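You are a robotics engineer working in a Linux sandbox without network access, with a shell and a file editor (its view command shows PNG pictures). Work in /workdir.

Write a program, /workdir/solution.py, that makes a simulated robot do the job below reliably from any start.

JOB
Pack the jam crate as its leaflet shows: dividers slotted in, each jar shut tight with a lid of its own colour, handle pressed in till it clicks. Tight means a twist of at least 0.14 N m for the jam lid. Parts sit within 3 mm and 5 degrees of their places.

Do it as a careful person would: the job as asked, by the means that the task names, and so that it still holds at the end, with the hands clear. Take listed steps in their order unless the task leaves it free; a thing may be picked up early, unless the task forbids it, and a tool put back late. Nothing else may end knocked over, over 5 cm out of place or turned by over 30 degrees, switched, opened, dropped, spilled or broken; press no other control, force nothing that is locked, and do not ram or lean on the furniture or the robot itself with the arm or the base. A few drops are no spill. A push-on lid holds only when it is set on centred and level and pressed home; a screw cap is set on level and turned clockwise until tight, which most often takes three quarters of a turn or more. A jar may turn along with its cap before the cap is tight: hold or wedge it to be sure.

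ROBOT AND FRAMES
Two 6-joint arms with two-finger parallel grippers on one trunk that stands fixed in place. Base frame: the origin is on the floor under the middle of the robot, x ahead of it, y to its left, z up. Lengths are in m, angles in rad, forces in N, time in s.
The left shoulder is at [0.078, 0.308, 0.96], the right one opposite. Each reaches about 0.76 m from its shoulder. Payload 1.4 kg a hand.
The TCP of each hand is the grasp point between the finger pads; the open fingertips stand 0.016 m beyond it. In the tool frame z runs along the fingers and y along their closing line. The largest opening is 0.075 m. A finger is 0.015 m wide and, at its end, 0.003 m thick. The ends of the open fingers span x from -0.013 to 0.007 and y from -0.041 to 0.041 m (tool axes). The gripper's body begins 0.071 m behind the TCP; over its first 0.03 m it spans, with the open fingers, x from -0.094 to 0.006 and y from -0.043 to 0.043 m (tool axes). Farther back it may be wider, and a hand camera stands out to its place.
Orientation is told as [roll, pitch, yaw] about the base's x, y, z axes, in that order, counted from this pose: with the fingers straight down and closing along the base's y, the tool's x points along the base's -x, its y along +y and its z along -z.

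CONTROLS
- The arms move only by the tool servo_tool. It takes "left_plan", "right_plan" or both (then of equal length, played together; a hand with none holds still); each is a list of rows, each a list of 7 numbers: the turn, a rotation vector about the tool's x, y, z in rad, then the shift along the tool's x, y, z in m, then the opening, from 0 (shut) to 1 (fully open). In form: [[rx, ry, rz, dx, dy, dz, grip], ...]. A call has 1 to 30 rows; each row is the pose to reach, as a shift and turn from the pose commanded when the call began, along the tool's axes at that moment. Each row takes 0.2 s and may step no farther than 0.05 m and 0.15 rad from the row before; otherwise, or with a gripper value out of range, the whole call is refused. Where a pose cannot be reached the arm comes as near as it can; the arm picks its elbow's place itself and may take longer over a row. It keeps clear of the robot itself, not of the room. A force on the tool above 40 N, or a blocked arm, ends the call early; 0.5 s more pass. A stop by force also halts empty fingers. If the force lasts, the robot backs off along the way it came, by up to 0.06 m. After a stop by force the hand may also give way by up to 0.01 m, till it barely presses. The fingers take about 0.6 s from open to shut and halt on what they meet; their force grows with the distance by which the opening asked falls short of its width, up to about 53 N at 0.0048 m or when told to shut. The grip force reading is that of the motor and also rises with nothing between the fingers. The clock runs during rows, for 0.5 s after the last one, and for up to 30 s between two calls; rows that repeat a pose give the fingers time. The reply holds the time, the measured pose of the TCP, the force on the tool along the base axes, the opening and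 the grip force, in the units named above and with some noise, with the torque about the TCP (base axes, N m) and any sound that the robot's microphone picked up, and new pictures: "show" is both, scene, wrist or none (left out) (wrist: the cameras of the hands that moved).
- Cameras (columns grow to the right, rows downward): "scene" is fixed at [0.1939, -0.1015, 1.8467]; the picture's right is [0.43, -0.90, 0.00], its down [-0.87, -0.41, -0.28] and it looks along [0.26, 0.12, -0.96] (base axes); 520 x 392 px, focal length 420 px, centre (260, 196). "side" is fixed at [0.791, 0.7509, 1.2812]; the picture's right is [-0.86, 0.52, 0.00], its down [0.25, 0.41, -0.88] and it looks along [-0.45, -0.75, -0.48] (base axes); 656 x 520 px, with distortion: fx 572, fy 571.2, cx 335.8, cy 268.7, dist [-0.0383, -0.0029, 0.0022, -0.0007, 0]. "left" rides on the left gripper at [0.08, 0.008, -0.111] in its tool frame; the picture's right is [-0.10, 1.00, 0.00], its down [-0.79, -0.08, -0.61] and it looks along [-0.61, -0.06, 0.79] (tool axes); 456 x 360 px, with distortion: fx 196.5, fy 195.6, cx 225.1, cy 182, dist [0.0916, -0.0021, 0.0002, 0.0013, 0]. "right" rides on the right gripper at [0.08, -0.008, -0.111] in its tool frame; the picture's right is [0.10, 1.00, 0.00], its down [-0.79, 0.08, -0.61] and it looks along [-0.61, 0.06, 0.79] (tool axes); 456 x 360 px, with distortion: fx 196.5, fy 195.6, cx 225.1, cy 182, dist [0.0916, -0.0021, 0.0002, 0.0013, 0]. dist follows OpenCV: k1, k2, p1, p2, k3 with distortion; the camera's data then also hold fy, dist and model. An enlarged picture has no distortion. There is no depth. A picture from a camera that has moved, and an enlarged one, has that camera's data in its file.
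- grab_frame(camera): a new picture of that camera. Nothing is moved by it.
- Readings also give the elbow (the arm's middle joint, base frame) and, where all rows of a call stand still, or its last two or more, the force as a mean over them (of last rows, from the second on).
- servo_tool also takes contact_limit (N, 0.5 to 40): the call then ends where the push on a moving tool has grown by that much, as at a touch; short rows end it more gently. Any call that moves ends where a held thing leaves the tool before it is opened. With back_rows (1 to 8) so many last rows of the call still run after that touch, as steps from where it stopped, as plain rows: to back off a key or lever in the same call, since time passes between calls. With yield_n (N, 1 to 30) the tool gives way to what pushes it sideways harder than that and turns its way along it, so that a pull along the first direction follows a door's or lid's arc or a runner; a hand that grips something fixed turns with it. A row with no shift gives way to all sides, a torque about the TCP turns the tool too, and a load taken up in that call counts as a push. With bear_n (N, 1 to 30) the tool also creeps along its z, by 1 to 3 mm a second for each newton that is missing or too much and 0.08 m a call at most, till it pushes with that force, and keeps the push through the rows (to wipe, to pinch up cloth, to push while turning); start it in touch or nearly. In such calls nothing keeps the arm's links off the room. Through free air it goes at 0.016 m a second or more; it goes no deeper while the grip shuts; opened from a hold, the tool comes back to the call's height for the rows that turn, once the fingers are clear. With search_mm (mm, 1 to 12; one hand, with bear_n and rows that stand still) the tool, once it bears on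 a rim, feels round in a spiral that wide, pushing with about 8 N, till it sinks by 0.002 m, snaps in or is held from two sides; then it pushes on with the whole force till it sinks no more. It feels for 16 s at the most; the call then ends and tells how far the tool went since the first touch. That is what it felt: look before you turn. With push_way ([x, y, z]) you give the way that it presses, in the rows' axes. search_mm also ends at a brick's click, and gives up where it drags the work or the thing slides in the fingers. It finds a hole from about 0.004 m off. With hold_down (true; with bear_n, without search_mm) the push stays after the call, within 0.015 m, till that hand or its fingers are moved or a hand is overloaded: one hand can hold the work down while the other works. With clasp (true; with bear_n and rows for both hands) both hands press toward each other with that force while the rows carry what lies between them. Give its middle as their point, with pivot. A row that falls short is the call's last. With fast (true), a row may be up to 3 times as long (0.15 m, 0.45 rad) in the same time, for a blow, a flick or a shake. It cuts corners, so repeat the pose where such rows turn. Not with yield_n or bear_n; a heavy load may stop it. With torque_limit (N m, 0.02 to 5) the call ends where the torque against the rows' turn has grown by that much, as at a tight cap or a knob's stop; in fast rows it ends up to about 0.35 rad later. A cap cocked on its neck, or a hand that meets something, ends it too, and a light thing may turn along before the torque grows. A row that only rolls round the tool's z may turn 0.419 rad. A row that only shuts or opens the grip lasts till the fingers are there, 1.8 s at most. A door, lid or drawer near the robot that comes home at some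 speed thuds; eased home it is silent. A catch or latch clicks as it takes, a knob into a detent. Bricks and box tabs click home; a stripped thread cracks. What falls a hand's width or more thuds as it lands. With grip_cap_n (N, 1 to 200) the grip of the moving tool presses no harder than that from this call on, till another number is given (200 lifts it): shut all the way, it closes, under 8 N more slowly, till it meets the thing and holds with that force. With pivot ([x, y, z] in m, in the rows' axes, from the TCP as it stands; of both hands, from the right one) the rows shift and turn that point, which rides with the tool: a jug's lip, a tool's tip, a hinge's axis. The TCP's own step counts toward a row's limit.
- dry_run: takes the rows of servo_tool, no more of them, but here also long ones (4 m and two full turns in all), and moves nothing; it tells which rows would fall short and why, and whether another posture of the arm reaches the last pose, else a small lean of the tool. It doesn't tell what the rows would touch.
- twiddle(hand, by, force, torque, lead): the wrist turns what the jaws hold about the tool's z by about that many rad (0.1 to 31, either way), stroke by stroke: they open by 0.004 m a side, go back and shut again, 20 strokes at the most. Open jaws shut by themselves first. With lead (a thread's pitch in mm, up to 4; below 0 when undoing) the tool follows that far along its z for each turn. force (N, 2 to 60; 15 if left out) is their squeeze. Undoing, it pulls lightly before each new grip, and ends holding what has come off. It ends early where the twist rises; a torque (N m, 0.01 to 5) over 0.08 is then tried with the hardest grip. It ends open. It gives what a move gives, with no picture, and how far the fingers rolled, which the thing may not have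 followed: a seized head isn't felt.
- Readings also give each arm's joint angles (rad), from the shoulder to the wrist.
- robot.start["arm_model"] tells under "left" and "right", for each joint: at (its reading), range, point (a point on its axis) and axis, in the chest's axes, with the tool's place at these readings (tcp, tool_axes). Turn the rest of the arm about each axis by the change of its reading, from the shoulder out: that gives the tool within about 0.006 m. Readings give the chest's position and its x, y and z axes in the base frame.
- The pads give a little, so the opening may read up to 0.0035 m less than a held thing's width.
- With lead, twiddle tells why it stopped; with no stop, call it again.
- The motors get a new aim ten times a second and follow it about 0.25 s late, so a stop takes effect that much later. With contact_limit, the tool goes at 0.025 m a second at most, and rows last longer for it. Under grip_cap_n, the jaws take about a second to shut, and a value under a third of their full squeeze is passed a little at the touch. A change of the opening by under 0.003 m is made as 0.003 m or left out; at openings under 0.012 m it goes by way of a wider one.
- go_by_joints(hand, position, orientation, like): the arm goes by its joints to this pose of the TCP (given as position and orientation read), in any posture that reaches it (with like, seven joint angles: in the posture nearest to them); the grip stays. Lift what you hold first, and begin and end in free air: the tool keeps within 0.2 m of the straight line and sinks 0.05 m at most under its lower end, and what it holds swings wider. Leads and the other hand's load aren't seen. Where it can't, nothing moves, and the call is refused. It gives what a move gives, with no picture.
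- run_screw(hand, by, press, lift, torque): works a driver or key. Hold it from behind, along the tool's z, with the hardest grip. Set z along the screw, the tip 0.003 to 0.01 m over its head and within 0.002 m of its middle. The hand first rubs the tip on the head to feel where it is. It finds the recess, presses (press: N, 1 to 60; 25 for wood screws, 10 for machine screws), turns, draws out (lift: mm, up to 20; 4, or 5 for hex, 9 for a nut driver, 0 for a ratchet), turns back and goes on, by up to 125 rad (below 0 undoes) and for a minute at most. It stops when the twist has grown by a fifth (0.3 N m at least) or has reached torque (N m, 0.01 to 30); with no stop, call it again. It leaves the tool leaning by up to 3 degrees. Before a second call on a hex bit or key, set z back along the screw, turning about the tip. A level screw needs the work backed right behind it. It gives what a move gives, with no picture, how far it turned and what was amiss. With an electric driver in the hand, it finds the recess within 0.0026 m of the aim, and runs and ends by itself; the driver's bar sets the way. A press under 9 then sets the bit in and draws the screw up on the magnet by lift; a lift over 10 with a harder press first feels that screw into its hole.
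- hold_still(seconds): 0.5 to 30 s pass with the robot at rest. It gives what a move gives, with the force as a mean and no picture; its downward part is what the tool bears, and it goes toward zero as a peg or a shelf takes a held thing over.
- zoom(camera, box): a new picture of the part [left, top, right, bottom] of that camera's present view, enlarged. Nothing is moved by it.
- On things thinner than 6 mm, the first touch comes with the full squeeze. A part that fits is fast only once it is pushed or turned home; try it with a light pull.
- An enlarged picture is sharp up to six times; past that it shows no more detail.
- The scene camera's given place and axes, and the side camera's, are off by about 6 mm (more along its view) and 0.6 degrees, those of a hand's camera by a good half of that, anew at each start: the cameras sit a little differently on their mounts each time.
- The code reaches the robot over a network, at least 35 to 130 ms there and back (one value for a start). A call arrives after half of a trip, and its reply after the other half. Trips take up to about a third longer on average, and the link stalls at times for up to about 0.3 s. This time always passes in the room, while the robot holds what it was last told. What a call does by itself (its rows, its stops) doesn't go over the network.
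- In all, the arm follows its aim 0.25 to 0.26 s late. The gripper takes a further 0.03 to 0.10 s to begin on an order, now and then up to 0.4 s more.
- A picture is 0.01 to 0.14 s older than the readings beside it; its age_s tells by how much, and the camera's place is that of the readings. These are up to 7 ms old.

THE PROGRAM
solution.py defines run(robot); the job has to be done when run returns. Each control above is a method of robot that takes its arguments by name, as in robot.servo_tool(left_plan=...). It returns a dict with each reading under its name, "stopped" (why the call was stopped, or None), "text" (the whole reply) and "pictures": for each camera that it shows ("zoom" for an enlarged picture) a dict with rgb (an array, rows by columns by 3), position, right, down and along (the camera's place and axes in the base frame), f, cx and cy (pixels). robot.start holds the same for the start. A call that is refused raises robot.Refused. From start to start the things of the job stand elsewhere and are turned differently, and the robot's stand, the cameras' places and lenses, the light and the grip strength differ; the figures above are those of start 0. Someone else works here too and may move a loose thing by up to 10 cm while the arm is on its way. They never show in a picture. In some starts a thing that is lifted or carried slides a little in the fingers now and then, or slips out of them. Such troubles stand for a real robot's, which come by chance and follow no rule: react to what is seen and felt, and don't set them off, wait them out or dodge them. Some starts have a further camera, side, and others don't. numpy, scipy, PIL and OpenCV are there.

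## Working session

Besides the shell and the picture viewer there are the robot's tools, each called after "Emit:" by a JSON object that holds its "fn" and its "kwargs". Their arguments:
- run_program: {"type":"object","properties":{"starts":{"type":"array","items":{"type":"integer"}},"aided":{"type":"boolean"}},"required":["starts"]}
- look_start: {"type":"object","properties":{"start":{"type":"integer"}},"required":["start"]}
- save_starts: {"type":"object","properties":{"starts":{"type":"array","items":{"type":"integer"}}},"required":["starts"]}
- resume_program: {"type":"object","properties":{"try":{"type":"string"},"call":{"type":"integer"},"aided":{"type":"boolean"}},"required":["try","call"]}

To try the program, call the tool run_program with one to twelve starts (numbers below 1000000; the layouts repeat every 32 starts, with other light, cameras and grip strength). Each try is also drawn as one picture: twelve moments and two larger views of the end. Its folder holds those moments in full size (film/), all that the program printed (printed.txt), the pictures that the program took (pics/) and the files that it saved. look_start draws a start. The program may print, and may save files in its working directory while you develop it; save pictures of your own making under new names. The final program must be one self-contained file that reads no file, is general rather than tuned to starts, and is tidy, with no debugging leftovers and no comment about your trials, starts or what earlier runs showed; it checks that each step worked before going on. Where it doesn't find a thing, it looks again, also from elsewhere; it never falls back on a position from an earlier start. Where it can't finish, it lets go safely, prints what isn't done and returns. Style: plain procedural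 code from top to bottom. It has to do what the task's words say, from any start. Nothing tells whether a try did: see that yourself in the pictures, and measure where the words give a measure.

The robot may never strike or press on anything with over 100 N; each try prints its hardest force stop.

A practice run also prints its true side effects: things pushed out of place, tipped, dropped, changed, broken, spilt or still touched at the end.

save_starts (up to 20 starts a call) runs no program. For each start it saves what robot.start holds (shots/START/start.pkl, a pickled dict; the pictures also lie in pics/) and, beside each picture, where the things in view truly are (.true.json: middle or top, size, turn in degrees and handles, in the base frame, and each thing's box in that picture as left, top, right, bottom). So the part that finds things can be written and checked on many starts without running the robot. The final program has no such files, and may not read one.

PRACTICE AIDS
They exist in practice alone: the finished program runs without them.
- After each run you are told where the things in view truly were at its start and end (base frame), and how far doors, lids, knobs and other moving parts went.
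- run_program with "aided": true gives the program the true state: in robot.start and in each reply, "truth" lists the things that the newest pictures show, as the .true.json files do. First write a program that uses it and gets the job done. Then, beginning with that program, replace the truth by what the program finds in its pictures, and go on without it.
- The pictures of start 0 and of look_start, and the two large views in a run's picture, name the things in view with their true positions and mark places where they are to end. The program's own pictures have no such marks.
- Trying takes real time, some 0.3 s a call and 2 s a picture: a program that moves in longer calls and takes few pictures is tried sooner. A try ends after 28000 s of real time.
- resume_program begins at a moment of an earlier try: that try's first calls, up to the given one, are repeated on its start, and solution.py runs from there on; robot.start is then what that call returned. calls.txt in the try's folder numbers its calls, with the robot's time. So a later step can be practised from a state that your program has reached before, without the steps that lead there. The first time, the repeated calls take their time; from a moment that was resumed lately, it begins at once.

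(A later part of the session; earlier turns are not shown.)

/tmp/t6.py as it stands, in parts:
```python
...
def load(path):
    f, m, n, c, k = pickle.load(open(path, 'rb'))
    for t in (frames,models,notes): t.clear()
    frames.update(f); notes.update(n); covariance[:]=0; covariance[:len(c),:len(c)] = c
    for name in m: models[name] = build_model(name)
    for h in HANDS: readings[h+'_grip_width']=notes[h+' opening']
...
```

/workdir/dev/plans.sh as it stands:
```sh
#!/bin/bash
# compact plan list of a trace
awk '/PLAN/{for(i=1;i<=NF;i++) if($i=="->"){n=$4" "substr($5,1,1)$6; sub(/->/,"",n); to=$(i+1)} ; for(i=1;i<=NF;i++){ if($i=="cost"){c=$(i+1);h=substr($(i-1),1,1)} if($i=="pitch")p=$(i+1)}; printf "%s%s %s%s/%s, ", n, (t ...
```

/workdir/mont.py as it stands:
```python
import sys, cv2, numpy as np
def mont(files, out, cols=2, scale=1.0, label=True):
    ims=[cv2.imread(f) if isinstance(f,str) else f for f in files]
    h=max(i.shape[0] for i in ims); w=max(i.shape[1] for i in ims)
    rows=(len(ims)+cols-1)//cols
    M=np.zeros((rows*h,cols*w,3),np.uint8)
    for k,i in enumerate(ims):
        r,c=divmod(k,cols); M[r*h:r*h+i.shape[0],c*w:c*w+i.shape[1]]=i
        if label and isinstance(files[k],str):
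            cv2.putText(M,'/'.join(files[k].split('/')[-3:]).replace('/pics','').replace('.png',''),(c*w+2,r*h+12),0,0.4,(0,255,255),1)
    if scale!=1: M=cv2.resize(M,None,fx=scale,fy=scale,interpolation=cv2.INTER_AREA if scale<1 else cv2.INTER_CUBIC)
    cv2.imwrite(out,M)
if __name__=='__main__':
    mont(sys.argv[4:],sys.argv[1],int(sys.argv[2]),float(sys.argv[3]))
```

Emit:
{"fn": "run_program", "kwargs": {"starts": [13,14,64,65,66,68,72,73,74,75,79,71]}}

```text
start 13: the program ran to its end; ended at 901 s after 919 calls; force stops 0; side effects: jc damson0 is still touched; picture: runs/026_start13/film.png
truly, at the start (base frame, m): jam crate middle [0.625, -0.09, 0.76], turned 92.0 degrees; short divider middle [0.579, -0.248, 0.763], turned 0.0 degrees; short divider middle [0.579, -0.288, 0.763], turned 0.0 degrees; long divider middle [0.579, -0.328, 0.763], turned 0.0 degrees; strawberry jam jar middle [0.479, 0.004, 0.773], turned 24.0 degrees; strawberry jam jar middle [0.387, 0.057, 0.773], turned -139.0 degrees; apricot jam jar middle [0.469, 0.113, 0.773], turned 13.0 degrees; apricot jam jar middle [0.598, 0.108, 0.773], turned -102.0 degrees; damson jam jar middle [0.407, 0.232, 0.773], turned 4.0 degrees; damson jam jar middle [0.517, -0.086, 0.773], turned 177.0 degrees; jam lid middle [0.377, 0.166, 0.747], turned 1.0 degrees; jam lid middle [0.405, -0.347, 0.747], turned -77.0 degrees; jam lid middle [0.357, -0.094, 0.747], turned -81.0 degrees; jam lid middle [0.469, -0.161, 0.747], turned -30.0 degrees; jam lid middle [0.423, -0.267, 0.747], turned 162.0 degrees; jam lid middle [0.426, -0.095, 0.747], turned 80.0 degrees
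truly, at the end (base frame, m): jam crate middle [0.487, -0.128, 0.76], turned 92.0 degrees; short divider middle [0.486, -0.099, 0.762], turned 2.0 degrees; short divider middle [0.488, -0.157, 0.762], turned 2.0 degrees; long divider middle [0.487, -0.128, 0.762], turned 92.0 degrees; strawberry jam jar middle [0.456, -0.073, 0.778], turned -88.0 degrees; strawberry jam jar middle [0.514, -0.07, 0.778], turned 91.0 degrees; apricot jam jar middle [0.517, -0.126, 0.778], turned 92.0 degrees; apricot jam jar middle [0.458, -0.128, 0.778], turned -89.0 degrees; damson jam jar middle [0.217, 0.509, 0.914], turned 18.0 degrees; damson jam jar middle [0.519, -0.184, 0.778], turned 93.0 degrees; jam lid middle [0.377, 0.166, 0.747], turned 1.0 degrees; jam lid middle [0.405, -0.347, 0.747], turned -77.0 degrees; jam lid middle [0.357, -0.094, 0.747], turned -81.0 degrees; jam lid middle [0.367, -0.16, 0.747], turned 7.0 degrees; jam lid middle [0.423, -0.267, 0.747], turned 162.0 degrees; jam lid middle [0.373, -0.027, 0.747], turned 80.0 degrees
Not done: jar purple 1, lid red 1, lid red 2, lid orange 1, lid orange 2, lid purple 1, lid purple 2, handle

start 14: the program ran to its end; ended at 1166 s after 1178 calls; force stops 0; side effects: none; picture: runs/026_start14/film.png
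truly, at the start (base frame, m): jam crate middle [0.551, -0.043, 0.76], turned -86.0 degrees; short divider middle [0.578, -0.204, 0.763], turned -6.0 degrees; short divider middle [0.574, -0.244, 0.763], turned -6.0 degrees; long divider middle [0.57, -0.284, 0.763], turned -6.0 degrees; strawberry jam jar middle [0.412, 0.033, 0.773], turned -100.0 degrees; strawberry jam jar middle [0.605, 0.257, 0.773], turned 93.0 degrees; apricot jam jar middle [0.547, 0.131, 0.773], turned 124.0 degrees; apricot jam jar middle [0.437, 0.12, 0.773], turned 134.0 degrees; damson jam jar middle [0.655, 0.157, 0.773], turned -98.0 degrees; damson jam jar middle [0.519, 0.241, 0.773], turned -67.0 degrees; jam lid middle [0.422, -0.232, 0.747], turned 100.0 degrees; jam lid middle [0.422, -0.082, 0.747], turned -4.0 degrees; jam lid middle [0.394, 0.226, 0.747], turned 44.0 degrees; jam lid middle [0.404, -0.163, 0.747], turned 134.0 degrees; jam lid middle [0.358, -0.29, 0.747], turned 109.0 degrees; jam lid middle [0.664, -0.081, 0.747], turned 4.0 degrees
truly, at the end (base frame, m): jam crate middle [0.457, -0.021, 0.76], turned -90.0 degrees; short divider middle [0.457, 0.007, 0.762], turned 0.0 degrees; short divider middle [0.457, -0.049, 0.762], turned 0.0 degrees; long divider middle [0.457, -0.021, 0.762], turned 90.0 degrees; strawberry jam jar middle [0.485, 0.036, 0.778], turned -90.0 degrees; strawberry jam jar middle [0.428, 0.036, 0.778], turned 90.0 degrees; apricot jam jar middle [0.485, -0.022, 0.778], turned 90.0 degrees; apricot jam jar middle [0.429, -0.022, 0.778], turned -90.0 degrees; damson jam jar middle [0.431, -0.078, 0.778], turned -90.0 degrees; damson jam jar middle [0.487, -0.078, 0.778], turned -90.0 degrees; jam lid middle [0.428, 0.036, 0.808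], turned -65.0 degrees; jam lid middle [0.485, 0.036, 0.808], turned 139.0 degrees; jam lid middle [0.429, -0.022, 0.808], turned 127.0 degrees; jam lid middle [0.485, -0.022, 0.808], turned -98.0 degrees; jam lid middle [0.487, -0.078, 0.808], turned -93.0 degrees; jam lid middle [0.431, -0.078, 0.808], turned 140.0 degrees
The crate is packed.

start 64: the program ran to its end; ended at 1265 s after 1278 calls; force stops 0; side effects: none; picture: runs/026_start64/film.png
truly, at the start (base frame, m): jam crate middle [0.604, -0.107, 0.76], turned -84.0 degrees; short divider middle [0.571, -0.301, 0.763], turned 3.0 degrees; short divider middle [0.573, -0.34, 0.763], turned 3.0 degrees; long divider middle [0.575, -0.38, 0.763], turned 3.0 degrees; strawberry jam jar middle [0.427, 0.083, 0.773], turned -98.0 degrees; strawberry jam jar middle [0.647, 0.148, 0.773], turned 8.0 degrees; apricot jam jar middle [0.536, 0.089, 0.773], turned -10.0 degrees; apricot jam jar middle [0.405, 0.178, 0.773], turned 179.0 degrees; damson jam jar middle [0.616, 0.064, 0.773], turned -76.0 degrees; damson jam jar middle [0.402, -0.008, 0.773], turned 26.0 degrees; jam lid middle [0.478, -0.064, 0.747], turned -73.0 degrees; jam lid middle [0.393, -0.408, 0.747], turned -166.0 degrees; jam lid middle [0.346, 0.069, 0.747], turned -41.0 degrees; jam lid middle [0.487, -0.221, 0.747], turned 148.0 degrees; jam lid middle [0.392, -0.221, 0.747], turned -11.0 degrees; jam lid middle [0.485, -0.148, 0.747], turned -23.0 degrees
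truly, at the end (base frame, m): jam crate middle [0.502, -0.164, 0.76], turned -87.0 degrees; short divider middle [0.501, -0.136, 0.762], turned 3.0 degrees; short divider middle [0.503, -0.193, 0.762], turned 3.0 degrees; long divider middle [0.502, -0.164, 0.762], turned 93.0 degrees; strawberry jam jar middle [0.529, -0.105, 0.778], turned -88.0 degrees; strawberry jam jar middle [0.472, -0.108, 0.778], turned -87.0 degrees; apricot jam jar middle [0.475, -0.164, 0.778], turned -87.0 degrees; apricot jam jar middle [0.529, -0.164, 0.778], turned 93.0 degrees; damson jam jar middle [0.478, -0.221, 0.778], turned 93.0 degrees; damson jam jar middle [0.533, -0.22, 0.778], turned -87.0 degrees; jam lid middle [0.529, -0.105, 0.808], turned 57.0 degrees; jam lid middle [0.472, -0.108, 0.808], turned -5.0 degrees; jam lid middle [0.529, -0.164, 0.808], turned 67.0 degrees; jam lid middle [0.475, -0.164, 0.808], turned -6.0 degrees; jam lid middle [0.533, -0.22, 0.808], turned 127.0 degrees; jam lid middle [0.478, -0.221, 0.808], turned 110.0 degrees
The crate is packed.

start 65: the program ran to its end; ended at 1172 s after 1205 calls; force stops 0; side effects: none; picture: runs/026_start65/film.png
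truly, at the start (base frame, m): jam crate middle [0.515, -0.08, 0.76], turned -90.0 degrees; short divider middle [0.531, -0.238, 0.763], turned 2.0 degrees; short divider middle [0.533, -0.278, 0.763], turned 2.0 degrees; long divider middle [0.534, -0.318, 0.763], turned 2.0 degrees; strawberry jam jar middle [0.394, 0.095, 0.773], turned -115.0 degrees; strawberry jam jar middle [0.566, 0.087, 0.773], turned 149.0 degrees; apricot jam jar middle [0.477, 0.072, 0.773], turned -93.0 degrees; apricot jam jar middle [0.313, 0.102, 0.773], turned -167.0 degrees; damson jam jar middle [0.368, 0.21, 0.773], turned -16.0 degrees; damson jam jar middle [0.55, 0.193, 0.773], turned -13.0 degrees; jam lid middle [0.392, -0.096, 0.747], turned -126.0 degrees; jam lid middle [0.33, -0.349, 0.747], turned 0.0 degrees; jam lid middle [0.342, -0.001, 0.747], turned 46.0 degrees; jam lid middle [0.408, -0.172, 0.747], turned 89.0 degrees; jam lid middle [0.354, -0.276, 0.747], turned -22.0 degrees; jam lid middle [0.616, -0.174, 0.747], turned -165.0 degrees
truly, at the end (base frame, m): jam crate middle [0.501, -0.098, 0.76], turned -92.0 degrees; short divider middle [0.502, -0.07, 0.762], turned -2.0 degrees; short divider middle [0.5, -0.126, 0.762], turned -2.0 degrees; long divider middle [0.5, -0.098, 0.762], turned 88.0 degrees; strawberry jam jar middle [0.532, -0.042, 0.778], turned -93.0 degrees; strawberry jam jar middle [0.475, -0.041, 0.778], turned 88.0 degrees; apricot jam jar middle [0.473, -0.098, 0.778], turned -92.0 degrees; apricot jam jar middle [0.529, -0.099, 0.778], turned 87.0 degrees; damson jam jar middle [0.528, -0.156, 0.778], turned -92.0 degrees; damson jam jar middle [0.471, -0.155, 0.778], turned -92.0 degrees; jam lid middle [0.532, -0.042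, 0.808], turned 21.0 degrees; jam lid middle [0.475, -0.041, 0.808], turned 163.0 degrees; jam lid middle [0.529, -0.099, 0.808], turned -174.0 degrees; jam lid middle [0.473, -0.098, 0.808], turned -122.0 degrees; jam lid middle [0.471, -0.155, 0.808], turned 126.0 degrees; jam lid middle [0.528, -0.156, 0.808], turned -26.0 degrees
The crate is packed.

start 66: the program ran to its end; ended at 1371 s after 1374 calls; force stops 0; side effects: none; picture: runs/026_start66/film.png
truly, at the start (base frame, m): jam crate middle [0.509, 0.021, 0.76], turned -87.0 degrees; short divider middle [0.521, -0.123, 0.763], turned -3.0 degrees; short divider middle [0.519, -0.163, 0.763], turned -3.0 degrees; long divider middle [0.517, -0.203, 0.763], turned -3.0 degrees; strawberry jam jar middle [0.387, 0.211, 0.773], turned -49.0 degrees; strawberry jam jar middle [0.6, 0.301, 0.773], turned 31.0 degrees; apricot jam jar middle [0.471, 0.198, 0.773], turned -74.0 degrees; apricot jam jar middle [0.363, 0.313, 0.773], turned 176.0 degrees; damson jam jar middle [0.604, 0.176, 0.773], turned 74.0 degrees; damson jam jar middle [0.492, 0.301, 0.773], turned -69.0 degrees; jam lid middle [0.617, 0.023, 0.747], turned 17.0 degrees; jam lid middle [0.333, 0.025, 0.747], turned 94.0 degrees; jam lid middle [0.396, 0.023, 0.747], turned -89.0 degrees; jam lid middle [0.648, -0.05, 0.747], turned -55.0 degrees; jam lid middle [0.365, -0.105, 0.747], turned -65.0 degrees; jam lid middle [0.376, 0.13, 0.747], turned -170.0 degrees
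truly, at the end (base frame, m): jam crate middle [0.496, -0.114, 0.76], turned -89.0 degrees; short divider middle [0.495, -0.086, 0.762], turned 1.0 degrees; short divider middle [0.496, -0.142, 0.762], turned 1.0 degrees; long divider middle [0.495, -0.114, 0.762], turned 91.0 degrees; strawberry jam jar middle [0.522, -0.057, 0.778], turned -89.0 degrees; strawberry jam jar middle [0.467, -0.058, 0.778], turned -89.0 degrees; apricot jam jar middle [0.525, -0.113, 0.778], turned -89.0 degrees; apricot jam jar middle [0.468, -0.116, 0.778], turned 91.0 degrees; damson jam jar middle [0.469, -0.172, 0.778], turned 91.0 degrees; damson jam jar middle [0.525, -0.17, 0.778], turned 91.0 degrees; jam lid middle [0.522, -0.057, 0.808], turned 163.0 degrees; jam lid middle [0.467, -0.058, 0.808], turned -114.0 degrees; jam lid middle [0.468, -0.116, 0.808], turned -4.0 degrees; jam lid middle [0.525, -0.113, 0.808], turned 74.0 degrees; jam lid middle [0.469, -0.172, 0.808], turned 79.0 degrees; jam lid middle [0.525, -0.17, 0.808], turned -26.0 degrees
Not done: handle

start 68: the program ran to its end; ended at 803 s after 977 calls; force stops 0; side effects: none; picture: runs/026_start68/film.png
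truly, at the start (base frame, m): jam crate middle [0.461, -0.09, 0.76], turned -89.0 degrees; short divider middle [0.454, -0.245, 0.763], turned 5.0 degrees; short divider middle [0.458, -0.285, 0.763], turned 5.0 degrees; long divider middle [0.461, -0.325, 0.763], turned 5.0 degrees; strawberry jam jar middle [0.347, 0.103, 0.773], turned -99.0 degrees; strawberry jam jar middle [0.512, 0.195, 0.773], turned 84.0 degrees; apricot jam jar middle [0.348, 0.024, 0.773], turned 19.0 degrees; apricot jam jar middle [0.312, 0.21, 0.773], turned -170.0 degrees; damson jam jar middle [0.491, 0.115, 0.773], turned -86.0 degrees; damson jam jar middle [0.423, 0.197, 0.773], turned -3.0 degrees; jam lid middle [0.273, 0.067, 0.747], turned 46.0 degrees; jam lid middle [0.285, -0.356, 0.747], turned -107.0 degrees; jam lid middle [0.577, -0.17, 0.747], turned 99.0 degrees; jam lid middle [0.573, -0.061, 0.747], turned 150.0 degrees; jam lid middle [0.334, -0.149, 0.747], turned 115.0 degrees; jam lid middle [0.312, -0.083, 0.747], turned -179.0 degrees
truly, at the end (base frame, m): jam crate middle [0.46, -0.089, 0.76], turned -89.0 degrees; short divider middle [0.46, -0.061, 0.762], turned 1.0 degrees; short divider middle [0.46, -0.118, 0.762], turned 1.0 degrees; long divider middle [0.46, -0.089, 0.762], turned 91.0 degrees; strawberry jam jar middle [0.347, 0.103, 0.773], turned -99.0 degrees; strawberry jam jar middle [0.512, 0.195, 0.773], turned 84.0 degrees; apricot jam jar middle [0.489, -0.09, 0.778], turned 91.0 degrees; apricot jam jar middle [0.431, -0.091, 0.778], turned 91.0 degrees; damson jam jar middle [0.489, -0.032, 0.778], turned -89.0 degrees; damson jam jar middle [0.432, -0.034, 0.778], turned -89.0 degrees; jam lid middle [0.273, 0.067, 0.747],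 turned 46.0 degrees; jam lid middle [0.285, -0.356, 0.747], turned -107.0 degrees; jam lid middle [0.577, -0.17, 0.747], turned 99.0 degrees; jam lid middle [0.283, -0.022, 0.747], turned -135.0 degrees; jam lid middle [0.334, -0.149, 0.747], turned 115.0 degrees; jam lid middle [0.312, -0.083, 0.747], turned -179.0 degrees
Not done: jar purple 1, jar purple 2, lid red 1, lid red 2, lid orange 1, lid orange 2, lid purple 1, lid purple 2, handle

start 72: the program ran to its end; ended at 1128 s after 1184 calls; force stops 0; side effects: none; picture: runs/026_start72/film.png
truly, at the start (base frame, m): jam crate middle [0.545, -0.096, 0.76], turned -91.0 degrees; short divider middle [0.538, -0.246, 0.763], turned -2.0 degrees; short divider middle [0.537, -0.286, 0.763], turned -2.0 degrees; long divider middle [0.536, -0.326, 0.763], turned -2.0 degrees; strawberry jam jar middle [0.41, 0.088, 0.773], turned -56.0 degrees; strawberry jam jar middle [0.564, 0.228, 0.773], turned -102.0 degrees; apricot jam jar middle [0.662, -0.155, 0.773], turned -5.0 degrees; apricot jam jar middle [0.482, 0.191, 0.773], turned 92.0 degrees; damson jam jar middle [0.568, 0.082, 0.773], turned 146.0 degrees; damson jam jar middle [0.35, 0.199, 0.773], turned 171.0 degrees; jam lid middle [0.383, -0.076, 0.747], turned -92.0 degrees; jam lid middle [0.365, -0.349, 0.747], turned 60.0 degrees; jam lid middle [0.42, -0.14, 0.747], turned 1.0 degrees; jam lid middle [0.341, -0.181, 0.747], turned -47.0 degrees; jam lid middle [0.387, -0.279, 0.747], turned 165.0 degrees; jam lid middle [0.374, 0.01, 0.747], turned -91.0 degrees
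truly, at the end (base frame, m): jam crate middle [0.487, -0.102, 0.76], turned -93.0 degrees; short divider middle [0.488, -0.074, 0.762], turned -3.0 degrees; short divider middle [0.485, -0.131, 0.762], turned -3.0 degrees; long divider middle [0.486, -0.102, 0.762], turned 87.0 degrees; strawberry jam jar middle [0.518, -0.046, 0.778], turned -92.0 degrees; strawberry jam jar middle [0.462, -0.044, 0.778], turned -93.0 degrees; apricot jam jar middle [0.514, -0.104, 0.778], turned 87.0 degrees; apricot jam jar middle [0.459, -0.1, 0.778], turned 87.0 degrees; damson jam jar middle [0.456, -0.157, 0.778], turned 87.0 degrees; damson jam jar middle [0.513, -0.159, 0.778], turned 87.0 degrees; jam lid middle [0.518, -0.046, 0.808], turned 92.0 degrees; jam lid middle [0.462, -0.044, 0.808], turned 170.0 degrees; jam lid middle [0.459, -0.1, 0.808], turned 141.0 degrees; jam lid middle [0.514, -0.104, 0.808], turned 136.0 degrees; jam lid middle [0.456, -0.157, 0.808], turned -79.0 degrees; jam lid middle [0.513, -0.159, 0.808], turned 48.0 degrees
The crate is packed.

start 73: the program ran to its end; ended at 1206 s after 1208 calls; force stops 0; side effects: none; picture: runs/026_start73/film.png
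truly, at the start (base frame, m): jam crate middle [0.515, -0.08, 0.76], turned -90.0 degrees; short divider middle [0.53, -0.228, 0.763], turned 1.0 degrees; short divider middle [0.531, -0.268, 0.763], turned 1.0 degrees; long divider middle [0.532, -0.308, 0.763], turned 1.0 degrees; strawberry jam jar middle [0.319, 0.202, 0.773], turned 112.0 degrees; strawberry jam jar middle [0.505, 0.209, 0.773], turned -57.0 degrees; apricot jam jar middle [0.481, 0.104, 0.773], turned 24.0 degrees; apricot jam jar middle [0.415, 0.22, 0.773], turned -137.0 degrees; damson jam jar middle [0.562, 0.072, 0.773], turned 23.0 degrees; damson jam jar middle [0.348, 0.107, 0.773], turned 167.0 degrees; jam lid middle [0.409, -0.104, 0.747], turned -79.0 degrees; jam lid middle [0.366, -0.387, 0.747], turned -149.0 degrees; jam lid middle [0.334, 0.013, 0.747], turned -39.0 degrees; jam lid middle [0.356, -0.22, 0.747], turned -31.0 degrees; jam lid middle [0.338, -0.291, 0.747], turned -140.0 degrees; jam lid middle [0.337, -0.105, 0.747], turned -120.0 degrees
truly, at the end (base frame, m): jam crate middle [0.471, -0.091, 0.76], turned -92.0 degrees; short divider middle [0.472, -0.062, 0.762], turned -2.0 degrees; short divider middle [0.47, -0.119, 0.762], turned -2.0 degrees; long divider middle [0.471, -0.091, 0.762], turned 88.0 degrees; strawberry jam jar middle [0.445, -0.033, 0.778], turned 88.0 degrees; strawberry jam jar middle [0.501, -0.035, 0.778], turned -92.0 degrees; apricot jam jar middle [0.5, -0.09, 0.778], turned 88.0 degrees; apricot jam jar middle [0.443, -0.089, 0.778], turned 88.0 degrees; damson jam jar middle [0.441, -0.148, 0.778], turned 88.0 degrees; damson jam jar middle [0.497, -0.148, 0.778], turned -92.0 degrees; jam lid middle [0.501, -0.035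, 0.808], turned 61.0 degrees; jam lid middle [0.445, -0.033, 0.808], turned -68.0 degrees; jam lid middle [0.5, -0.09, 0.808], turned 94.0 degrees; jam lid middle [0.443, -0.089, 0.808], turned 161.0 degrees; jam lid middle [0.497, -0.148, 0.808], turned -14.0 degrees; jam lid middle [0.441, -0.148, 0.808], turned -24.0 degrees
The crate is packed.

start 74: the program ran to its end; ended at 1117 s after 1090 calls; force stops 0; side effects: none; picture: runs/026_start74/film.png
truly, at the start (base frame, m): jam crate middle [0.502, -0.085, 0.76], turned -94.0 degrees; short divider middle [0.474, -0.24, 0.763], turned 5.0 degrees; short divider middle [0.477, -0.28, 0.763], turned 5.0 degrees; long divider middle [0.481, -0.32, 0.763], turned 5.0 degrees; strawberry jam jar middle [0.343, 0.065, 0.773], turned 92.0 degrees; strawberry jam jar middle [0.505, 0.231, 0.773], turned 85.0 degrees; apricot jam jar middle [0.427, 0.077, 0.773], turned 94.0 degrees; apricot jam jar middle [0.277, 0.205, 0.773], turned 147.0 degrees; damson jam jar middle [0.545, 0.14, 0.773], turned 6.0 degrees; damson jam jar middle [0.423, 0.155, 0.773], turned -77.0 degrees; jam lid middle [0.288, -0.094, 0.747], turned -10.0 degrees; jam lid middle [0.289, -0.356, 0.747], turned 117.0 degrees; jam lid middle [0.266, 0.015, 0.747], turned -130.0 degrees; jam lid middle [0.379, -0.155, 0.747], turned -20.0 degrees; jam lid middle [0.294, -0.281, 0.747], turned 23.0 degrees; jam lid middle [0.362, -0.039, 0.747], turned -90.0 degrees
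truly, at the end (base frame, m): jam crate middle [0.504, -0.08, 0.76], turned -95.0 degrees; short divider middle [0.507, -0.052, 0.762], turned -5.0 degrees; short divider middle [0.502, -0.108, 0.762], turned -5.0 degrees; long divider middle [0.505, -0.08, 0.762], turned 85.0 degrees; strawberry jam jar middle [0.538, -0.025, 0.778], turned 84.0 degrees; strawberry jam jar middle [0.481, -0.022, 0.778], turned 84.0 degrees; apricot jam jar middle [0.532, -0.082, 0.778], turned 84.0 degrees; apricot jam jar middle [0.477, -0.076, 0.778], turned 85.0 degrees; damson jam jar middle [0.472, -0.134, 0.778], turned -95.0 degrees; damson jam jar middle [0.527, -0.138, 0.778], turned -96.0 degrees; jam lid middle [0.481, -0.022, 0.808], turned 52.0 degrees; jam lid middle [0.538, -0.025, 0.808], turned 6.0 degrees; jam lid middle [0.477, -0.076, 0.808], turned -97.0 degrees; jam lid middle [0.532, -0.082, 0.808], turned 132.0 degrees; jam lid middle [0.527, -0.138, 0.808], turned 70.0 degrees; jam lid middle [0.472, -0.134, 0.808], turned 55.0 degrees
The crate is packed.

start 75: the program ran to its end; ended at 1288 s after 1276 calls; force stops 0; side effects: none; picture: runs/026_start75/film.png
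truly, at the start (base frame, m): jam crate middle [0.528, 0.012, 0.76], turned -90.0 degrees; short divider middle [0.537, -0.146, 0.763], turned -2.0 degrees; short divider middle [0.535, -0.186, 0.763], turned -2.0 degrees; long divider middle [0.533, -0.226, 0.763], turned -2.0 degrees; strawberry jam jar middle [0.424, 0.183, 0.773], turned 100.0 degrees; strawberry jam jar middle [0.597, 0.32, 0.773], turned 90.0 degrees; apricot jam jar middle [0.465, 0.275, 0.773], turned 177.0 degrees; apricot jam jar middle [0.351, 0.302, 0.773], turned 17.0 degrees; damson jam jar middle [0.503, 0.18, 0.773], turned -120.0 degrees; damson jam jar middle [0.391, 0.028, 0.773], turned -8.0 degrees; jam lid middle [0.329, 0.003, 0.747], turned -90.0 degrees; jam lid middle [0.339, -0.244, 0.747], turned -64.0 degrees; jam lid middle [0.314, 0.199, 0.747], turned 54.0 degrees; jam lid middle [0.341, -0.069, 0.747], turned -33.0 degrees; jam lid middle [0.353, -0.145, 0.747], turned -15.0 degrees; jam lid middle [0.416, 0.104, 0.747], turned 114.0 degrees
truly, at the end (base frame, m): jam crate middle [0.449, -0.004, 0.76], turned -93.0 degrees; short divider middle [0.45, 0.025, 0.762], turned -3.0 degrees; short divider middle [0.448, -0.032, 0.762], turned -3.0 degrees; long divider middle [0.449, -0.004, 0.762], turned 87.0 degrees; strawberry jam jar middle [0.48, 0.051, 0.778], turned -93.0 degrees; strawberry jam jar middle [0.423, 0.054, 0.778], turned 87.0 degrees; apricot jam jar middle [0.477, -0.005, 0.778], turned 86.0 degrees; apricot jam jar middle [0.422, -0.003, 0.778], turned -93.0 degrees; damson jam jar middle [0.418, -0.06, 0.778], turned 86.0 degrees; damson jam jar middle [0.475, -0.061, 0.778], turned -93.0 degrees; jam lid middle [0.48, 0.051, 0.808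], turned -11.0 degrees; jam lid middle [0.423, 0.054, 0.808], turned 68.0 degrees; jam lid middle [0.477, -0.005, 0.808], turned -77.0 degrees; jam lid middle [0.422, -0.003, 0.808], turned 46.0 degrees; jam lid middle [0.475, -0.061, 0.808], turned 140.0 degrees; jam lid middle [0.418, -0.06, 0.808], turned 178.0 degrees
The crate is packed.

start 79: the program ran to its end; ended at 1221 s after 1240 calls; force stops 0; side effects: none; picture: runs/026_start79/film.png
truly, at the start (base frame, m): jam crate middle [0.531, -0.106, 0.76], turned -92.0 degrees; short divider middle [0.519, -0.263, 0.763], turned 8.0 degrees; short divider middle [0.525, -0.302, 0.763], turned 8.0 degrees; long divider middle [0.531, -0.342, 0.763], turned 8.0 degrees; strawberry jam jar middle [0.4, 0.019, 0.773], turned -128.0 degrees; strawberry jam jar middle [0.588, 0.141, 0.773], turned 48.0 degrees; apricot jam jar middle [0.401, 0.13, 0.773], turned -156.0 degrees; apricot jam jar middle [0.322, 0.115, 0.773], turned -165.0 degrees; damson jam jar middle [0.584, 0.061, 0.773], turned 93.0 degrees; damson jam jar middle [0.495, 0.142, 0.773], turned 135.0 degrees; jam lid middle [0.367, -0.253, 0.747], turned 157.0 degrees; jam lid middle [0.347, -0.431, 0.747], turned -2.0 degrees; jam lid middle [0.391, -0.17, 0.747], turned -68.0 degrees; jam lid middle [0.374, -0.09, 0.747], turned 137.0 degrees; jam lid middle [0.348, -0.332, 0.747], turned 0.0 degrees; jam lid middle [0.474, 0.063, 0.747], turned 97.0 degrees
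truly, at the end (base frame, m): jam crate middle [0.488, -0.124, 0.76], turned -93.0 degrees; short divider middle [0.49, -0.096, 0.762], turned -3.0 degrees; short divider middle [0.486, -0.152, 0.762], turned -3.0 degrees; long divider middle [0.488, -0.124, 0.762], turned 87.0 degrees; strawberry jam jar middle [0.52, -0.069, 0.778], turned 86.0 degrees; strawberry jam jar middle [0.464, -0.067, 0.778], turned 86.0 degrees; apricot jam jar middle [0.461, -0.122, 0.778], turned 86.0 degrees; apricot jam jar middle [0.515, -0.127, 0.778], turned 87.0 degrees; damson jam jar middle [0.457, -0.179, 0.778], turned 86.0 degrees; damson jam jar middle [0.514, -0.183, 0.778], turned 86.0 degrees; jam lid middle [0.464, -0.067, 0.808], turned -48.0 degrees; jam lid middle [0.52, -0.069, 0.808], turned -133.0 degrees; jam lid middle [0.461, -0.122, 0.808], turned 124.0 degrees; jam lid middle [0.515, -0.127, 0.808], turned -99.0 degrees; jam lid middle [0.457, -0.178, 0.808], turned 154.0 degrees; jam lid middle [0.514, -0.183, 0.808], turned -121.0 degrees
The crate is packed.

start 71: the program ran to its end; ended at 2047 s after 2322 calls; force stops 0; side effects: jc handle on the floor; picture: runs/026_start71/film.png
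truly, at the start (base frame, m): jam crate middle [0.479, -0.01, 0.76], turned 8.0 degrees; short divider middle [0.482, -0.136, 0.763], turned 3.0 degrees; short divider middle [0.484, -0.176, 0.763], turned 3.0 degrees; long divider middle [0.486, -0.216, 0.763], turned 3.0 degrees; strawberry jam jar middle [0.294, 0.281, 0.773], turned -33.0 degrees; strawberry jam jar middle [0.544, 0.304, 0.773], turned -96.0 degrees; apricot jam jar middle [0.405, 0.207, 0.773], turned 66.0 degrees; apricot jam jar middle [0.36, 0.118, 0.773], turned 96.0 degrees; damson jam jar middle [0.556, 0.159, 0.773], turned -81.0 degrees; damson jam jar middle [0.438, 0.301, 0.773], turned -15.0 degrees; jam lid middle [0.55, 0.225, 0.747], turned -180.0 degrees; jam lid middle [0.298, -0.252, 0.747], turned -88.0 degrees; jam lid middle [0.476, 0.111, 0.747], turned 150.0 degrees; jam lid middle [0.297, -0.078, 0.747], turned -23.0 degrees; jam lid middle [0.305, -0.158, 0.747], turned -22.0 degrees; jam lid middle [0.297, 0.031, 0.747], turned -172.0 degrees
truly, at the end (base frame, m): jam crate middle [0.432, -0.002, 0.76], turned 5.0 degrees; short divider middle [0.404, -0.004, 0.762], turned 95.0 degrees; short divider middle [0.46, 0.0, 0.762], turned 95.0 degrees; long divider middle [0.432, -0.002, 0.762], turned 5.0 degrees; strawberry jam jar middle [0.373, 0.021, 0.778], turned 4.0 degrees; strawberry jam jar middle [0.378, -0.036, 0.778], turned -176.0 degrees; apricot jam jar middle [0.43, 0.025, 0.778], turned 5.0 degrees; apricot jam jar middle [0.434, -0.031, 0.778], turned -176.0 degrees; damson jam jar middle [0.486, 0.03, 0.778], turned -175.0 degrees; damson jam jar middle [0.49, -0.026, 0.778], turned 5.0 degrees; jam lid middle [0.373, 0.021, 0.808], turned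 -93.0 degrees; jam lid middle [0.378, -0.036, 0.808], turned -164.0 degrees; jam lid middle [0.43, 0.025, 0.808], turned -110.0 degrees; jam lid middle [0.434, -0.031, 0.808], turned 70.0 degrees; jam lid middle [0.486, 0.03, 0.808], turned 177.0 degrees; jam lid middle [0.49, -0.026, 0.808], turned -161.0 degrees
Not done: handle
```

```bash
cd /workdir; cat > dev/pl.sh <<'E'
#!/bin/bash
# dev/pl.sh run starts...
r=$1; shift
for s in "$@"; do echo -n "$s: "; /workdir/dev/plans.sh /workdir/runs/${r}_start$s/trace.txt | sed 's/ [lr][0-9.]*\/[0-9]*,//g' | sed "s/<  MISSING[^>]*>/M/g;s/<  SLIPPED \([^>]*\) >/~/g;s/<  /</g;s/ >/>/g" | cut -c1-${W:-520}; done
E
chmod +x dev/pl.sh; dev/pl.sh 026 13 14 64 65 66 68 72 73 74 75 79 71
```

```text
13: Lp2* Lo1* <SB 28><LOST Jpurple 2>Lo1* Jr1* Jp2* CRATE* short1 short2 long Jr2 Jr1 Jo1 ~Jo2 Jp2 Jp1 ~~<SB 29><SB 26><SB 23><SB 20><SB 17><SB 14><SB 11><SB 8><SB 5><SB 2><SB -1>
14: Jr1* Lr2* CRATE* short1 short2 long Jo1 Jo2 Jr1 Jr2 Jp2 Jp1 Lp1 Lo2 Lr1 Lo1 Lr2 Lp2 handle 
64: Lp1* Lo1* Lr2* CRATE* short1 short2 long Jp1 Jr2 Jo2 ~Jr1 Jo1 Jp2* <SB 29><LOST Jpurple 2>Jp2* Jp2 Lp1 Lp2 Lr1 Lr2 Lo1 Lo2 handle 
65: Lo2* CRATE* short1 short2 long ~~<SB 29>~long Jo2 Jr2 Jr1 Jo1 <SB 29><DROPPED Jorange 1>Jo1 Jp1 ~Jp2 Lp1 Lo1 ~Lr1 Lo2 Lr2 Lp2 handle 
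66: Lr2* Lo1* <SB 28>Lo1* short1 short2 long <SB 29>~CRATE* CRATE* long <SB 24><LOST rack>long Jr2 Jr1 Jo1 Jo2 Jp2* Jp2 Jp1 Lr1 Lp1 Lo1 Lo2 Lp2 Lr2 handle <SB 29>handle <SB 26>handle <SB 23>handle <SB 20>handle <SB 17>handle <SB 14>handle <SB 11>handle <SB 8>handle <SB 5>handle <SB 2>handle <SB -1>
68: Mtipped p2* <SB 29><LOST tipped purple 1><LOST tipped purple 2>tipped p1* <SB 26><LOST tipped purple 1><LOST tipped purple 2>Lo2* short1 short2 ~<SB 29><LOST tipped purple 1><LOST tipped purple 2>tipped p1* <SB 26><LOST tipped purple 1><LOST tipped purple 2>tipped p1* <SB 23><LOST tipped purple 1><LOST tipped purple 2>short2 long Jo2 Jr1 Jr2 Jo1 <SB 29><LOST tipped purple 1><LOST tipped purple 2>tipped p1* <SB 26><LOST tipped purple 1><LOST tipped purple 2>tipped p1* <SB 23><LOST tipped purple 1><LOST tipped purple
72: Lo2* CRATE* short1 short2 long ~Jr1 Jr2 Jp2 Jo2 Jo1 Jp1 ~Lp1 Lr1 Lp2 Lo1 Lo2 Lr2 handle 
73: Lr2* CRATE* <SB 28><LOST crate>CRATE* short1 short2 long Jp1 Jr1 Jr2 ~Jo1 Jo2 Jp2 <SB 29><DROPPED Jpurple 2>~tipped p2* <SB 26><LOST tipped purple 2>Jp2 Lp1 Lr1 Lo1 Lr2 Lo2 Lp2 handle 
74: short1 short2 long Jo1 Jr1 Jr2 ~Jo2 Jp2 ~Jp1 Lp2 Lr2 Lo1 ~Lp1 Lr1 Lo2 handle 
75: Jp2* Lp2* CRATE* short1 short2 long ~<SB 29>~long Jr1 Jp2 Jp1 ~Jo1 Jo2 Jr2 Lr2 Lo1 Lp1 Lr1 ~Lp2 Lo2* Lo2 ~handle 
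79: CRATE* short1 short2 long ~<SB 29>long Jo1 ~Jr2 ~Jr1 Jo2 Jp2* Jp2 <SB 28><DROPPED Jpurple 2>Jp2 Jp1 Lr1 Lp2 Lo1 Lr2 Lo2 Lp1 handle 
71: MMMCRATE* short1 short2 long Jr1 Jo1 Jr2 Jp1 Jp2 <SB 29>~<LOST tipped orange 2>Jo2 Lr2 Lo1 Lp2 <SB 29><LOST Lorange 2>MLp2 Lo2 Lr1 <SB 29><LOST Lred 1>Lp1 Lr1 ~handle <SB 29><SB 26><SB 23><SB 20><SB 17><SB 14><SB 11><SB 8><SB 5><SB 2><SB -1><LOST handle>
```

```bash
cd /workdir && head -40 runs/026_start68/trace.txt | grep -v pattern | cut -c1-120; R=runs/026_start68; python3 mont.py v/m.png 4 0.5 $(ls $R/raw000[5-9].jpg $R/raw001[0-9].jpg 2>/dev/null | head -12)
```

```text
[9 8s] fit scene crate q 0.72 n 461 moved [-0.1 -0.6  6.  -6.4 13.4  4.7] other 0.72 
[10 8s] fit scene rack q 0.76 n 787 moved [ 0.2 -0.4  0.5 -2.2  0.2  0.7] other 0.76 
[11 8s] fit scene jar red 1 q 0.66 n 220 moved [ 0.2  0.   4.5 -1.2 -0.8 -2.5] other 0.66 
[11 8s] labels jar red 1 -0.59
[12 8s] fit scene jar red 2 q 0.64 n 220 moved [ 0.1  0.1 -2.8 -0.1 -2.5  1.3] other 0.64 
[12 8s] labels jar red 2 1.00
[13 8s] fit scene jar orange 1 q 0.76 n 220 moved [ 0.2 -0.  -4.6 -2.9 -1.8  1.7] other 0.76 
[13 8s] labels jar orange 1 1.00
[16 8s] fit scene jar orange 2 q 0.70 n 220 moved [-0.   0.1  4.4 -4.6 -0.6  0.8] other 0.70 
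[16 8s] labels jar orange 2 1.65
[29 8s] fit scene lid purple 1 q 0.47 n 84 moved [-0.6  1.7  0.  -2.8 -1.8 -2. ] other 0.46 
[30 8s] fit scene lid purple 2 q 0.51 n 84 moved [-0.8  1.2  0.  -1.9 -2.  -2.6] other 0.52 
[32 8s] fit scene lid orange 1 q 0.77 n 84 moved [-1.6  0.5 -0.  -4.1  0.3  8.2] other 0.76 
[33 8s] fit scene lid red 1 q 0.71 n 84 moved [-1.1  1.5  0.   6.   2.3 -0.7] other 0.71 
[34 8s] fit scene lid red 2 q 0.67 n 84 moved [-0.1  1.6 -0.   5.6  1.9 -1. ] other 0.69 
[36 8s] fit scene lid orange 2 q 0.67 n 84 moved [-0.9  0.5  0.  -8.8 -6.1  7.4] other 0.67 
[37 8s] fit scene tipped purple 1 q 0.39 n 110 moved [  0.3  -0.3  -6.8 -18.3  -3.9  -1.4] other 0.38 
[38 28s] MISSING ['jar purple 2']
[47 28s] fit right tipped purple 2 q 0.46 n 35 moved [ 0.9 -1.9  2.7  0.1  1.6 11.5] other 0.39 
[51 42s] fit left  left q 0.64 n 124 moved [ 0.   0.3 -0.6  1.4  2.3  0.2]  
[53 44s] fit left  left q 0.68 n 124 moved [ 0.1  0.1 -0.2  0.4 -0.1 -0.7]  
[54 44s] fit left  crate q 0.80 n 410 moved [ -1.3   2.6   1.1 -11.4   3.   -4. ]  
[56 47s] fit left  crate q 0.78 n 434 moved [ 0.4  0.  -0.2  1.8  0.9  0.9]  
[58 51s] fit left  crate q 0.69 n 355 moved [-0.3  0.3  0.2 -1.8 -0.4 -0.5]  
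[62 62s] fit right right q 0.61 n 124 moved [ 0.  -0.1 -0.1  0.6 -1.6  3.9]  
[64 63s] fit right right q 0.71 n 124 moved [ 0.  -0.1 -0.   0.1  0.  -0.2]  
[65 63s] fit right crate q 0.81 n 401 moved [ 0.2 -1.3  0.3  7.6 -1.9 -0.8]  
[67 66s] fit right crate q 0.74 n 384 moved [ 0.2 -0.1  0.  -0.3  0.1 -0. ]  
[69 70s] fit right crate q 0.75 n 419 moved [ 0.1 -0.5 -0.4  2.5  1.  -1.3]  
[69 70s] checkpoint
[69 70s] PLAN tipped purple 2 -> None left cost 6.3 pitch 30 [282. -19.]
[72 84s] bare {'tipped purple 1': 0.05}
[73 84s] fit scene crate q 0.71 n 461 moved [ 0.1 -0.1  0.   0.2 -0.  -0.6] other 0.71 
```

View /workdir/v/m.png

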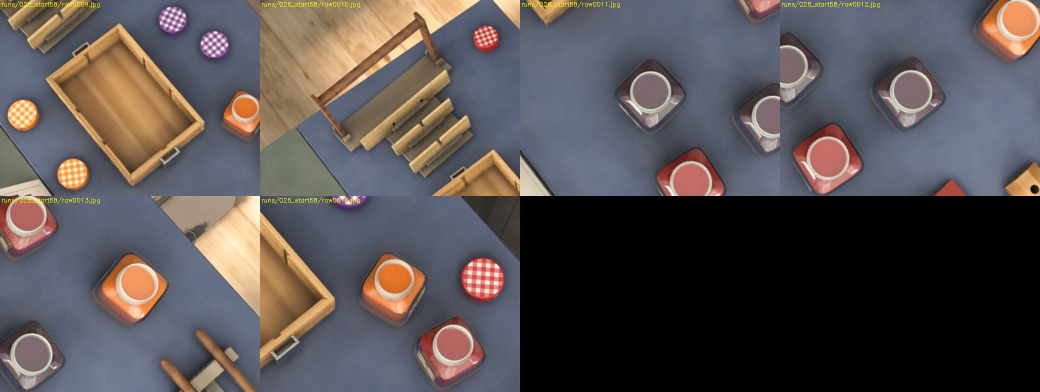

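Emit:
{"fn": "save_starts", "kwargs": {"starts": [68,71,96,97,98,99,100,101,102,103,104,105,106,107,108,109,110,111,128,129]}}

```text
shots/68: start.pkl, pics/000_scene.true.json, pics/000_right.true.json, pics/000_left.true.json, pics/000_side.true.json
shots/71: start.pkl, pics/000_scene.true.json, pics/000_right.true.json, pics/000_left.true.json, pics/000_side.true.json
shots/96: start.pkl, pics/000_scene.true.json, pics/000_right.true.json, pics/000_left.true.json, pics/000_side.true.json
shots/97: start.pkl, pics/000_scene.true.json, pics/000_right.true.json, pics/000_left.true.json, pics/000_side.true.json
shots/98: start.pkl, pics/000_scene.true.json, pics/000_right.true.json, pics/000_left.true.json, pics/000_side.true.json
shots/99: start.pkl, pics/000_scene.true.json, pics/000_right.true.json, pics/000_left.true.json, pics/000_side.true.json
shots/100: start.pkl, pics/000_scene.true.json, pics/000_right.true.json, pics/000_left.true.json, pics/000_side.true.json
shots/101: start.pkl, pics/000_scene.true.json, pics/000_right.true.json, pics/000_left.true.json, pics/000_side.true.json
shots/102: start.pkl, pics/000_scene.true.json, pics/000_right.true.json, pics/000_left.true.json, pics/000_side.true.json
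shots/103: start.pkl, pics/000_scene.true.json, pics/000_right.true.json, pics/000_left.true.json, pics/000_side.true.json
shots/104: start.pkl, pics/000_scene.true.json, pics/000_right.true.json, pics/000_left.true.json, pics/000_side.true.json
shots/105: start.pkl, pics/000_scene.true.json, pics/000_right.true.json, pics/000_left.true.json, pics/000_side.true.json
shots/106: start.pkl, pics/000_scene.true.json, pics/000_right.true.json, pics/000_left.true.json, pics/000_side.true.json
shots/107: start.pkl, pics/000_scene.true.json, pics/000_right.true.json, pics/000_left.true.json, pics/000_side.true.json
shots/108: start.pkl, pics/000_scene.true.json, pics/000_right.true.json, pics/000_left.true.json, pics/000_side.true.json
shots/109: start.pkl, pics/000_scene.true.json, pics/000_right.true.json, pics/000_left.true.json, pics/000_side.true.json
shots/110: start.pkl, pics/000_scene.true.json, pics/000_right.true.json, pics/000_left.true.json, pics/000_side.true.json
shots/111: start.pkl, pics/000_scene.true.json, pics/000_right.true.json, pics/000_left.true.json, pics/000_side.true.json
shots/128: start.pkl, pics/000_scene.true.json, pics/000_right.true.json, pics/000_left.true.json, pics/000_side.true.json
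shots/129: start.pkl, pics/000_scene.true.json, pics/000_right.true.json, pics/000_left.true.json, pics/000_side.true.json
```

Emit:
{"fn": "save_starts", "kwargs": {"starts": [130,131,132,133,134,135,136,137,138,139,140,141,142,143,160,161,162,163,164,165]}}

```text
shots/130: start.pkl, pics/000_scene.true.json, pics/000_right.true.json, pics/000_left.true.json, pics/000_side.true.json
shots/131: start.pkl, pics/000_scene.true.json, pics/000_right.true.json, pics/000_left.true.json, pics/000_side.true.json
shots/132: start.pkl, pics/000_scene.true.json, pics/000_right.true.json, pics/000_left.true.json, pics/000_side.true.json
shots/133: start.pkl, pics/000_scene.true.json, pics/000_right.true.json, pics/000_left.true.json, pics/000_side.true.json
shots/134: start.pkl, pics/000_scene.true.json, pics/000_right.true.json, pics/000_left.true.json, pics/000_side.true.json
shots/135: start.pkl, pics/000_scene.true.json, pics/000_right.true.json, pics/000_left.true.json, pics/000_side.true.json
shots/136: start.pkl, pics/000_scene.true.json, pics/000_right.true.json, pics/000_left.true.json, pics/000_side.true.json
shots/137: start.pkl, pics/000_scene.true.json, pics/000_right.true.json, pics/000_left.true.json, pics/000_side.true.json
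shots/138: start.pkl, pics/000_scene.true.json, pics/000_right.true.json, pics/000_left.true.json, pics/000_side.true.json
shots/139: start.pkl, pics/000_scene.true.json, pics/000_right.true.json, pics/000_left.true.json, pics/000_side.true.json
shots/140: start.pkl, pics/000_scene.true.json, pics/000_right.true.json, pics/000_left.true.json, pics/000_side.true.json
shots/141: start.pkl, pics/000_scene.true.json, pics/000_right.true.json, pics/000_left.true.json, pics/000_side.true.json
shots/142: start.pkl, pics/000_scene.true.json, pics/000_right.true.json, pics/000_left.true.json, pics/000_side.true.json
shots/143: start.pkl, pics/000_scene.true.json, pics/000_right.true.json, pics/000_left.true.json, pics/000_side.true.json
shots/160: start.pkl, pics/000_scene.true.json, pics/000_right.true.json, pics/000_left.true.json, pics/000_side.true.json
shots/161: start.pkl, pics/000_scene.true.json, pics/000_right.true.json, pics/000_left.true.json, pics/000_side.true.json
shots/162: start.pkl, pics/000_scene.true.json, pics/000_right.true.json, pics/000_left.true.json, pics/000_side.true.json
shots/163: start.pkl, pics/000_scene.true.json, pics/000_right.true.json, pics/000_left.true.json, pics/000_side.true.json
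shots/164: start.pkl, pics/000_scene.true.json, pics/000_right.true.json, pics/000_left.true.json, pics/000_side.true.json
shots/165: start.pkl, pics/000_scene.true.json, pics/000_right.true.json, pics/000_left.true.json, pics/000_side.true.json
```

Emit:
{"fn": "save_starts", "kwargs": {"starts": [166,167,168,169,170,171,172,173,174,175,192,193,194,195,196,197,198,199,66,65]}}

```text
shots/166: start.pkl, pics/000_scene.true.json, pics/000_right.true.json, pics/000_left.true.json, pics/000_side.true.json
shots/167: start.pkl, pics/000_scene.true.json, pics/000_right.true.json, pics/000_left.true.json, pics/000_side.true.json
shots/168: start.pkl, pics/000_scene.true.json, pics/000_right.true.json, pics/000_left.true.json, pics/000_side.true.json
shots/169: start.pkl, pics/000_scene.true.json, pics/000_right.true.json, pics/000_left.true.json, pics/000_side.true.json
shots/170: start.pkl, pics/000_scene.true.json, pics/000_right.true.json, pics/000_left.true.json, pics/000_side.true.json
shots/171: start.pkl, pics/000_scene.true.json, pics/000_right.true.json, pics/000_left.true.json, pics/000_side.true.json
shots/172: start.pkl, pics/000_scene.true.json, pics/000_right.true.json, pics/000_left.true.json, pics/000_side.true.json
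shots/173: start.pkl, pics/000_scene.true.json, pics/000_right.true.json, pics/000_left.true.json, pics/000_side.true.json
shots/174: start.pkl, pics/000_scene.true.json, pics/000_right.true.json, pics/000_left.true.json, pics/000_side.true.json
shots/175: start.pkl, pics/000_scene.true.json, pics/000_right.true.json, pics/000_left.true.json, pics/000_side.true.json
shots/192: start.pkl, pics/000_scene.true.json, pics/000_right.true.json, pics/000_left.true.json, pics/000_side.true.json
shots/193: start.pkl, pics/000_scene.true.json, pics/000_right.true.json, pics/000_left.true.json, pics/000_side.true.json
shots/194: start.pkl, pics/000_scene.true.json, pics/000_right.true.json, pics/000_left.true.json, pics/000_side.true.json
shots/195: start.pkl, pics/000_scene.true.json, pics/000_right.true.json, pics/000_left.true.json, pics/000_side.true.json
shots/196: start.pkl, pics/000_scene.true.json, pics/000_right.true.json, pics/000_left.true.json, pics/000_side.true.json
shots/197: start.pkl, pics/000_scene.true.json, pics/000_right.true.json, pics/000_left.true.json, pics/000_side.true.json
shots/198: start.pkl, pics/000_scene.true.json, pics/000_right.true.json, pics/000_left.true.json, pics/000_side.true.json
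shots/199: start.pkl, pics/000_scene.true.json, pics/000_right.true.json, pics/000_left.true.json, pics/000_side.true.json
shots/66: start.pkl, pics/000_scene.true.json, pics/000_right.true.json, pics/000_left.true.json, pics/000_side.true.json
shots/65: start.pkl, pics/000_scene.true.json, pics/000_right.true.json, pics/000_left.true.json, pics/000_side.true.json
```

```bash
cd /workdir && cat lay.py | head -20; ls shots/96 shots/96/pics; python3 -c "
import json;print(json.load(open('/workdir/shots/96/pics/000_scene.true.json')).__repr__()[:700])"
```

```text
import json,sys,glob,numpy as np,cv2
def things(s):
    out={}
    for f in glob.glob(f'shots/{s}/pics/*.true.json'):
        for t in json.load(open(f))['things']:
            out[(t['name'],tuple(t['centre']))]=t
    return list(out.values())
def plot(ts,title,S=520):
    im=np.full((300,500,3),235,np.uint8)
    P=lambda x,y:(int(250-(y+.04)*S),int(290-(x-.2)*S))
    for b in (.3,-.3):
        for r,c in ((.49,(150,150,150)),(.54,(200,200,200))): cv2.circle(im,P(.06,b),int(r*S),c,1)
    for t in ts:
        x,y,_=t['centre'];a=np.radians(t['yaw']);sx,sy=t['size'][:2]
        col={'str':(40,40,200),'apr':(0,140,255),'dam':(130,40,110)}.get(t['name'][:3],(60,100,140))
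        if 'lid' in t['name']: cv2.circle(im,P(x,y),int(.02*S),(0,150,0),-1);continue
        pts=np.array([P(x+np.cos(a)*i*sx/2-np.sin(a)*j*sy/2,y+np.sin(a)*i*sx/2+np.cos(a)*j*sy/2) for i,j in((1,1),(1,-1),(-1,-1),(-1,1))])
        cv2.fillPoly(im,[pts],col)
    cv2.putText(im,title,(5,18),0,.6,(0,0,0),2); return im
if __name__=='__main__':
shots/96:
pics
start.pkl

shots/96/pics:
000_left.json
000_left.png
000_left.true.json
000_right.json
000_right.png
000_right.true.json
000_scene.json
000_scene.png
000_scene.true.json
000_side.json
000_side.png
000_side.true.json
{'time_s': 0.0, 'things': [{'name': 'jam crate', 'centre': [0.604, -0.107, 0.76], 'size': [0.201, 0.125, 0.04], 'yaw': -84.0, 'tilt': 0, 'foot_top_z': [0.74, 0.78], 'box': [274, 151, 356, 232]}, {'name': 'short divider', 'centre': [0.571, -0.301, 0.763], 'size': [0.114, 0.004, 0.034], 'yaw': 3.0, 'tilt': 0, 'foot_top_z': [0.746, 0.78], 'box': [334, 240, 370, 270]}, {'name': 'short divider', 'centre': [0.573, -0.34, 0.763], 'size': [0.114, 0.004, 0.034], 'yaw': 3.0, 'tilt': 0, 'foot_top_z': [0.746, 0.78], 'box': [345, 252, 381, 283]}, {'name': 'long divider', 'centre': [0.575, -0.38, 0.763], 'size': [0.17, 0.004, 0.034], 'yaw': 3.0, 'tilt': 0, 'foot_top_z': [0.746, 0.78], 'box': [347, 257, 40
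```

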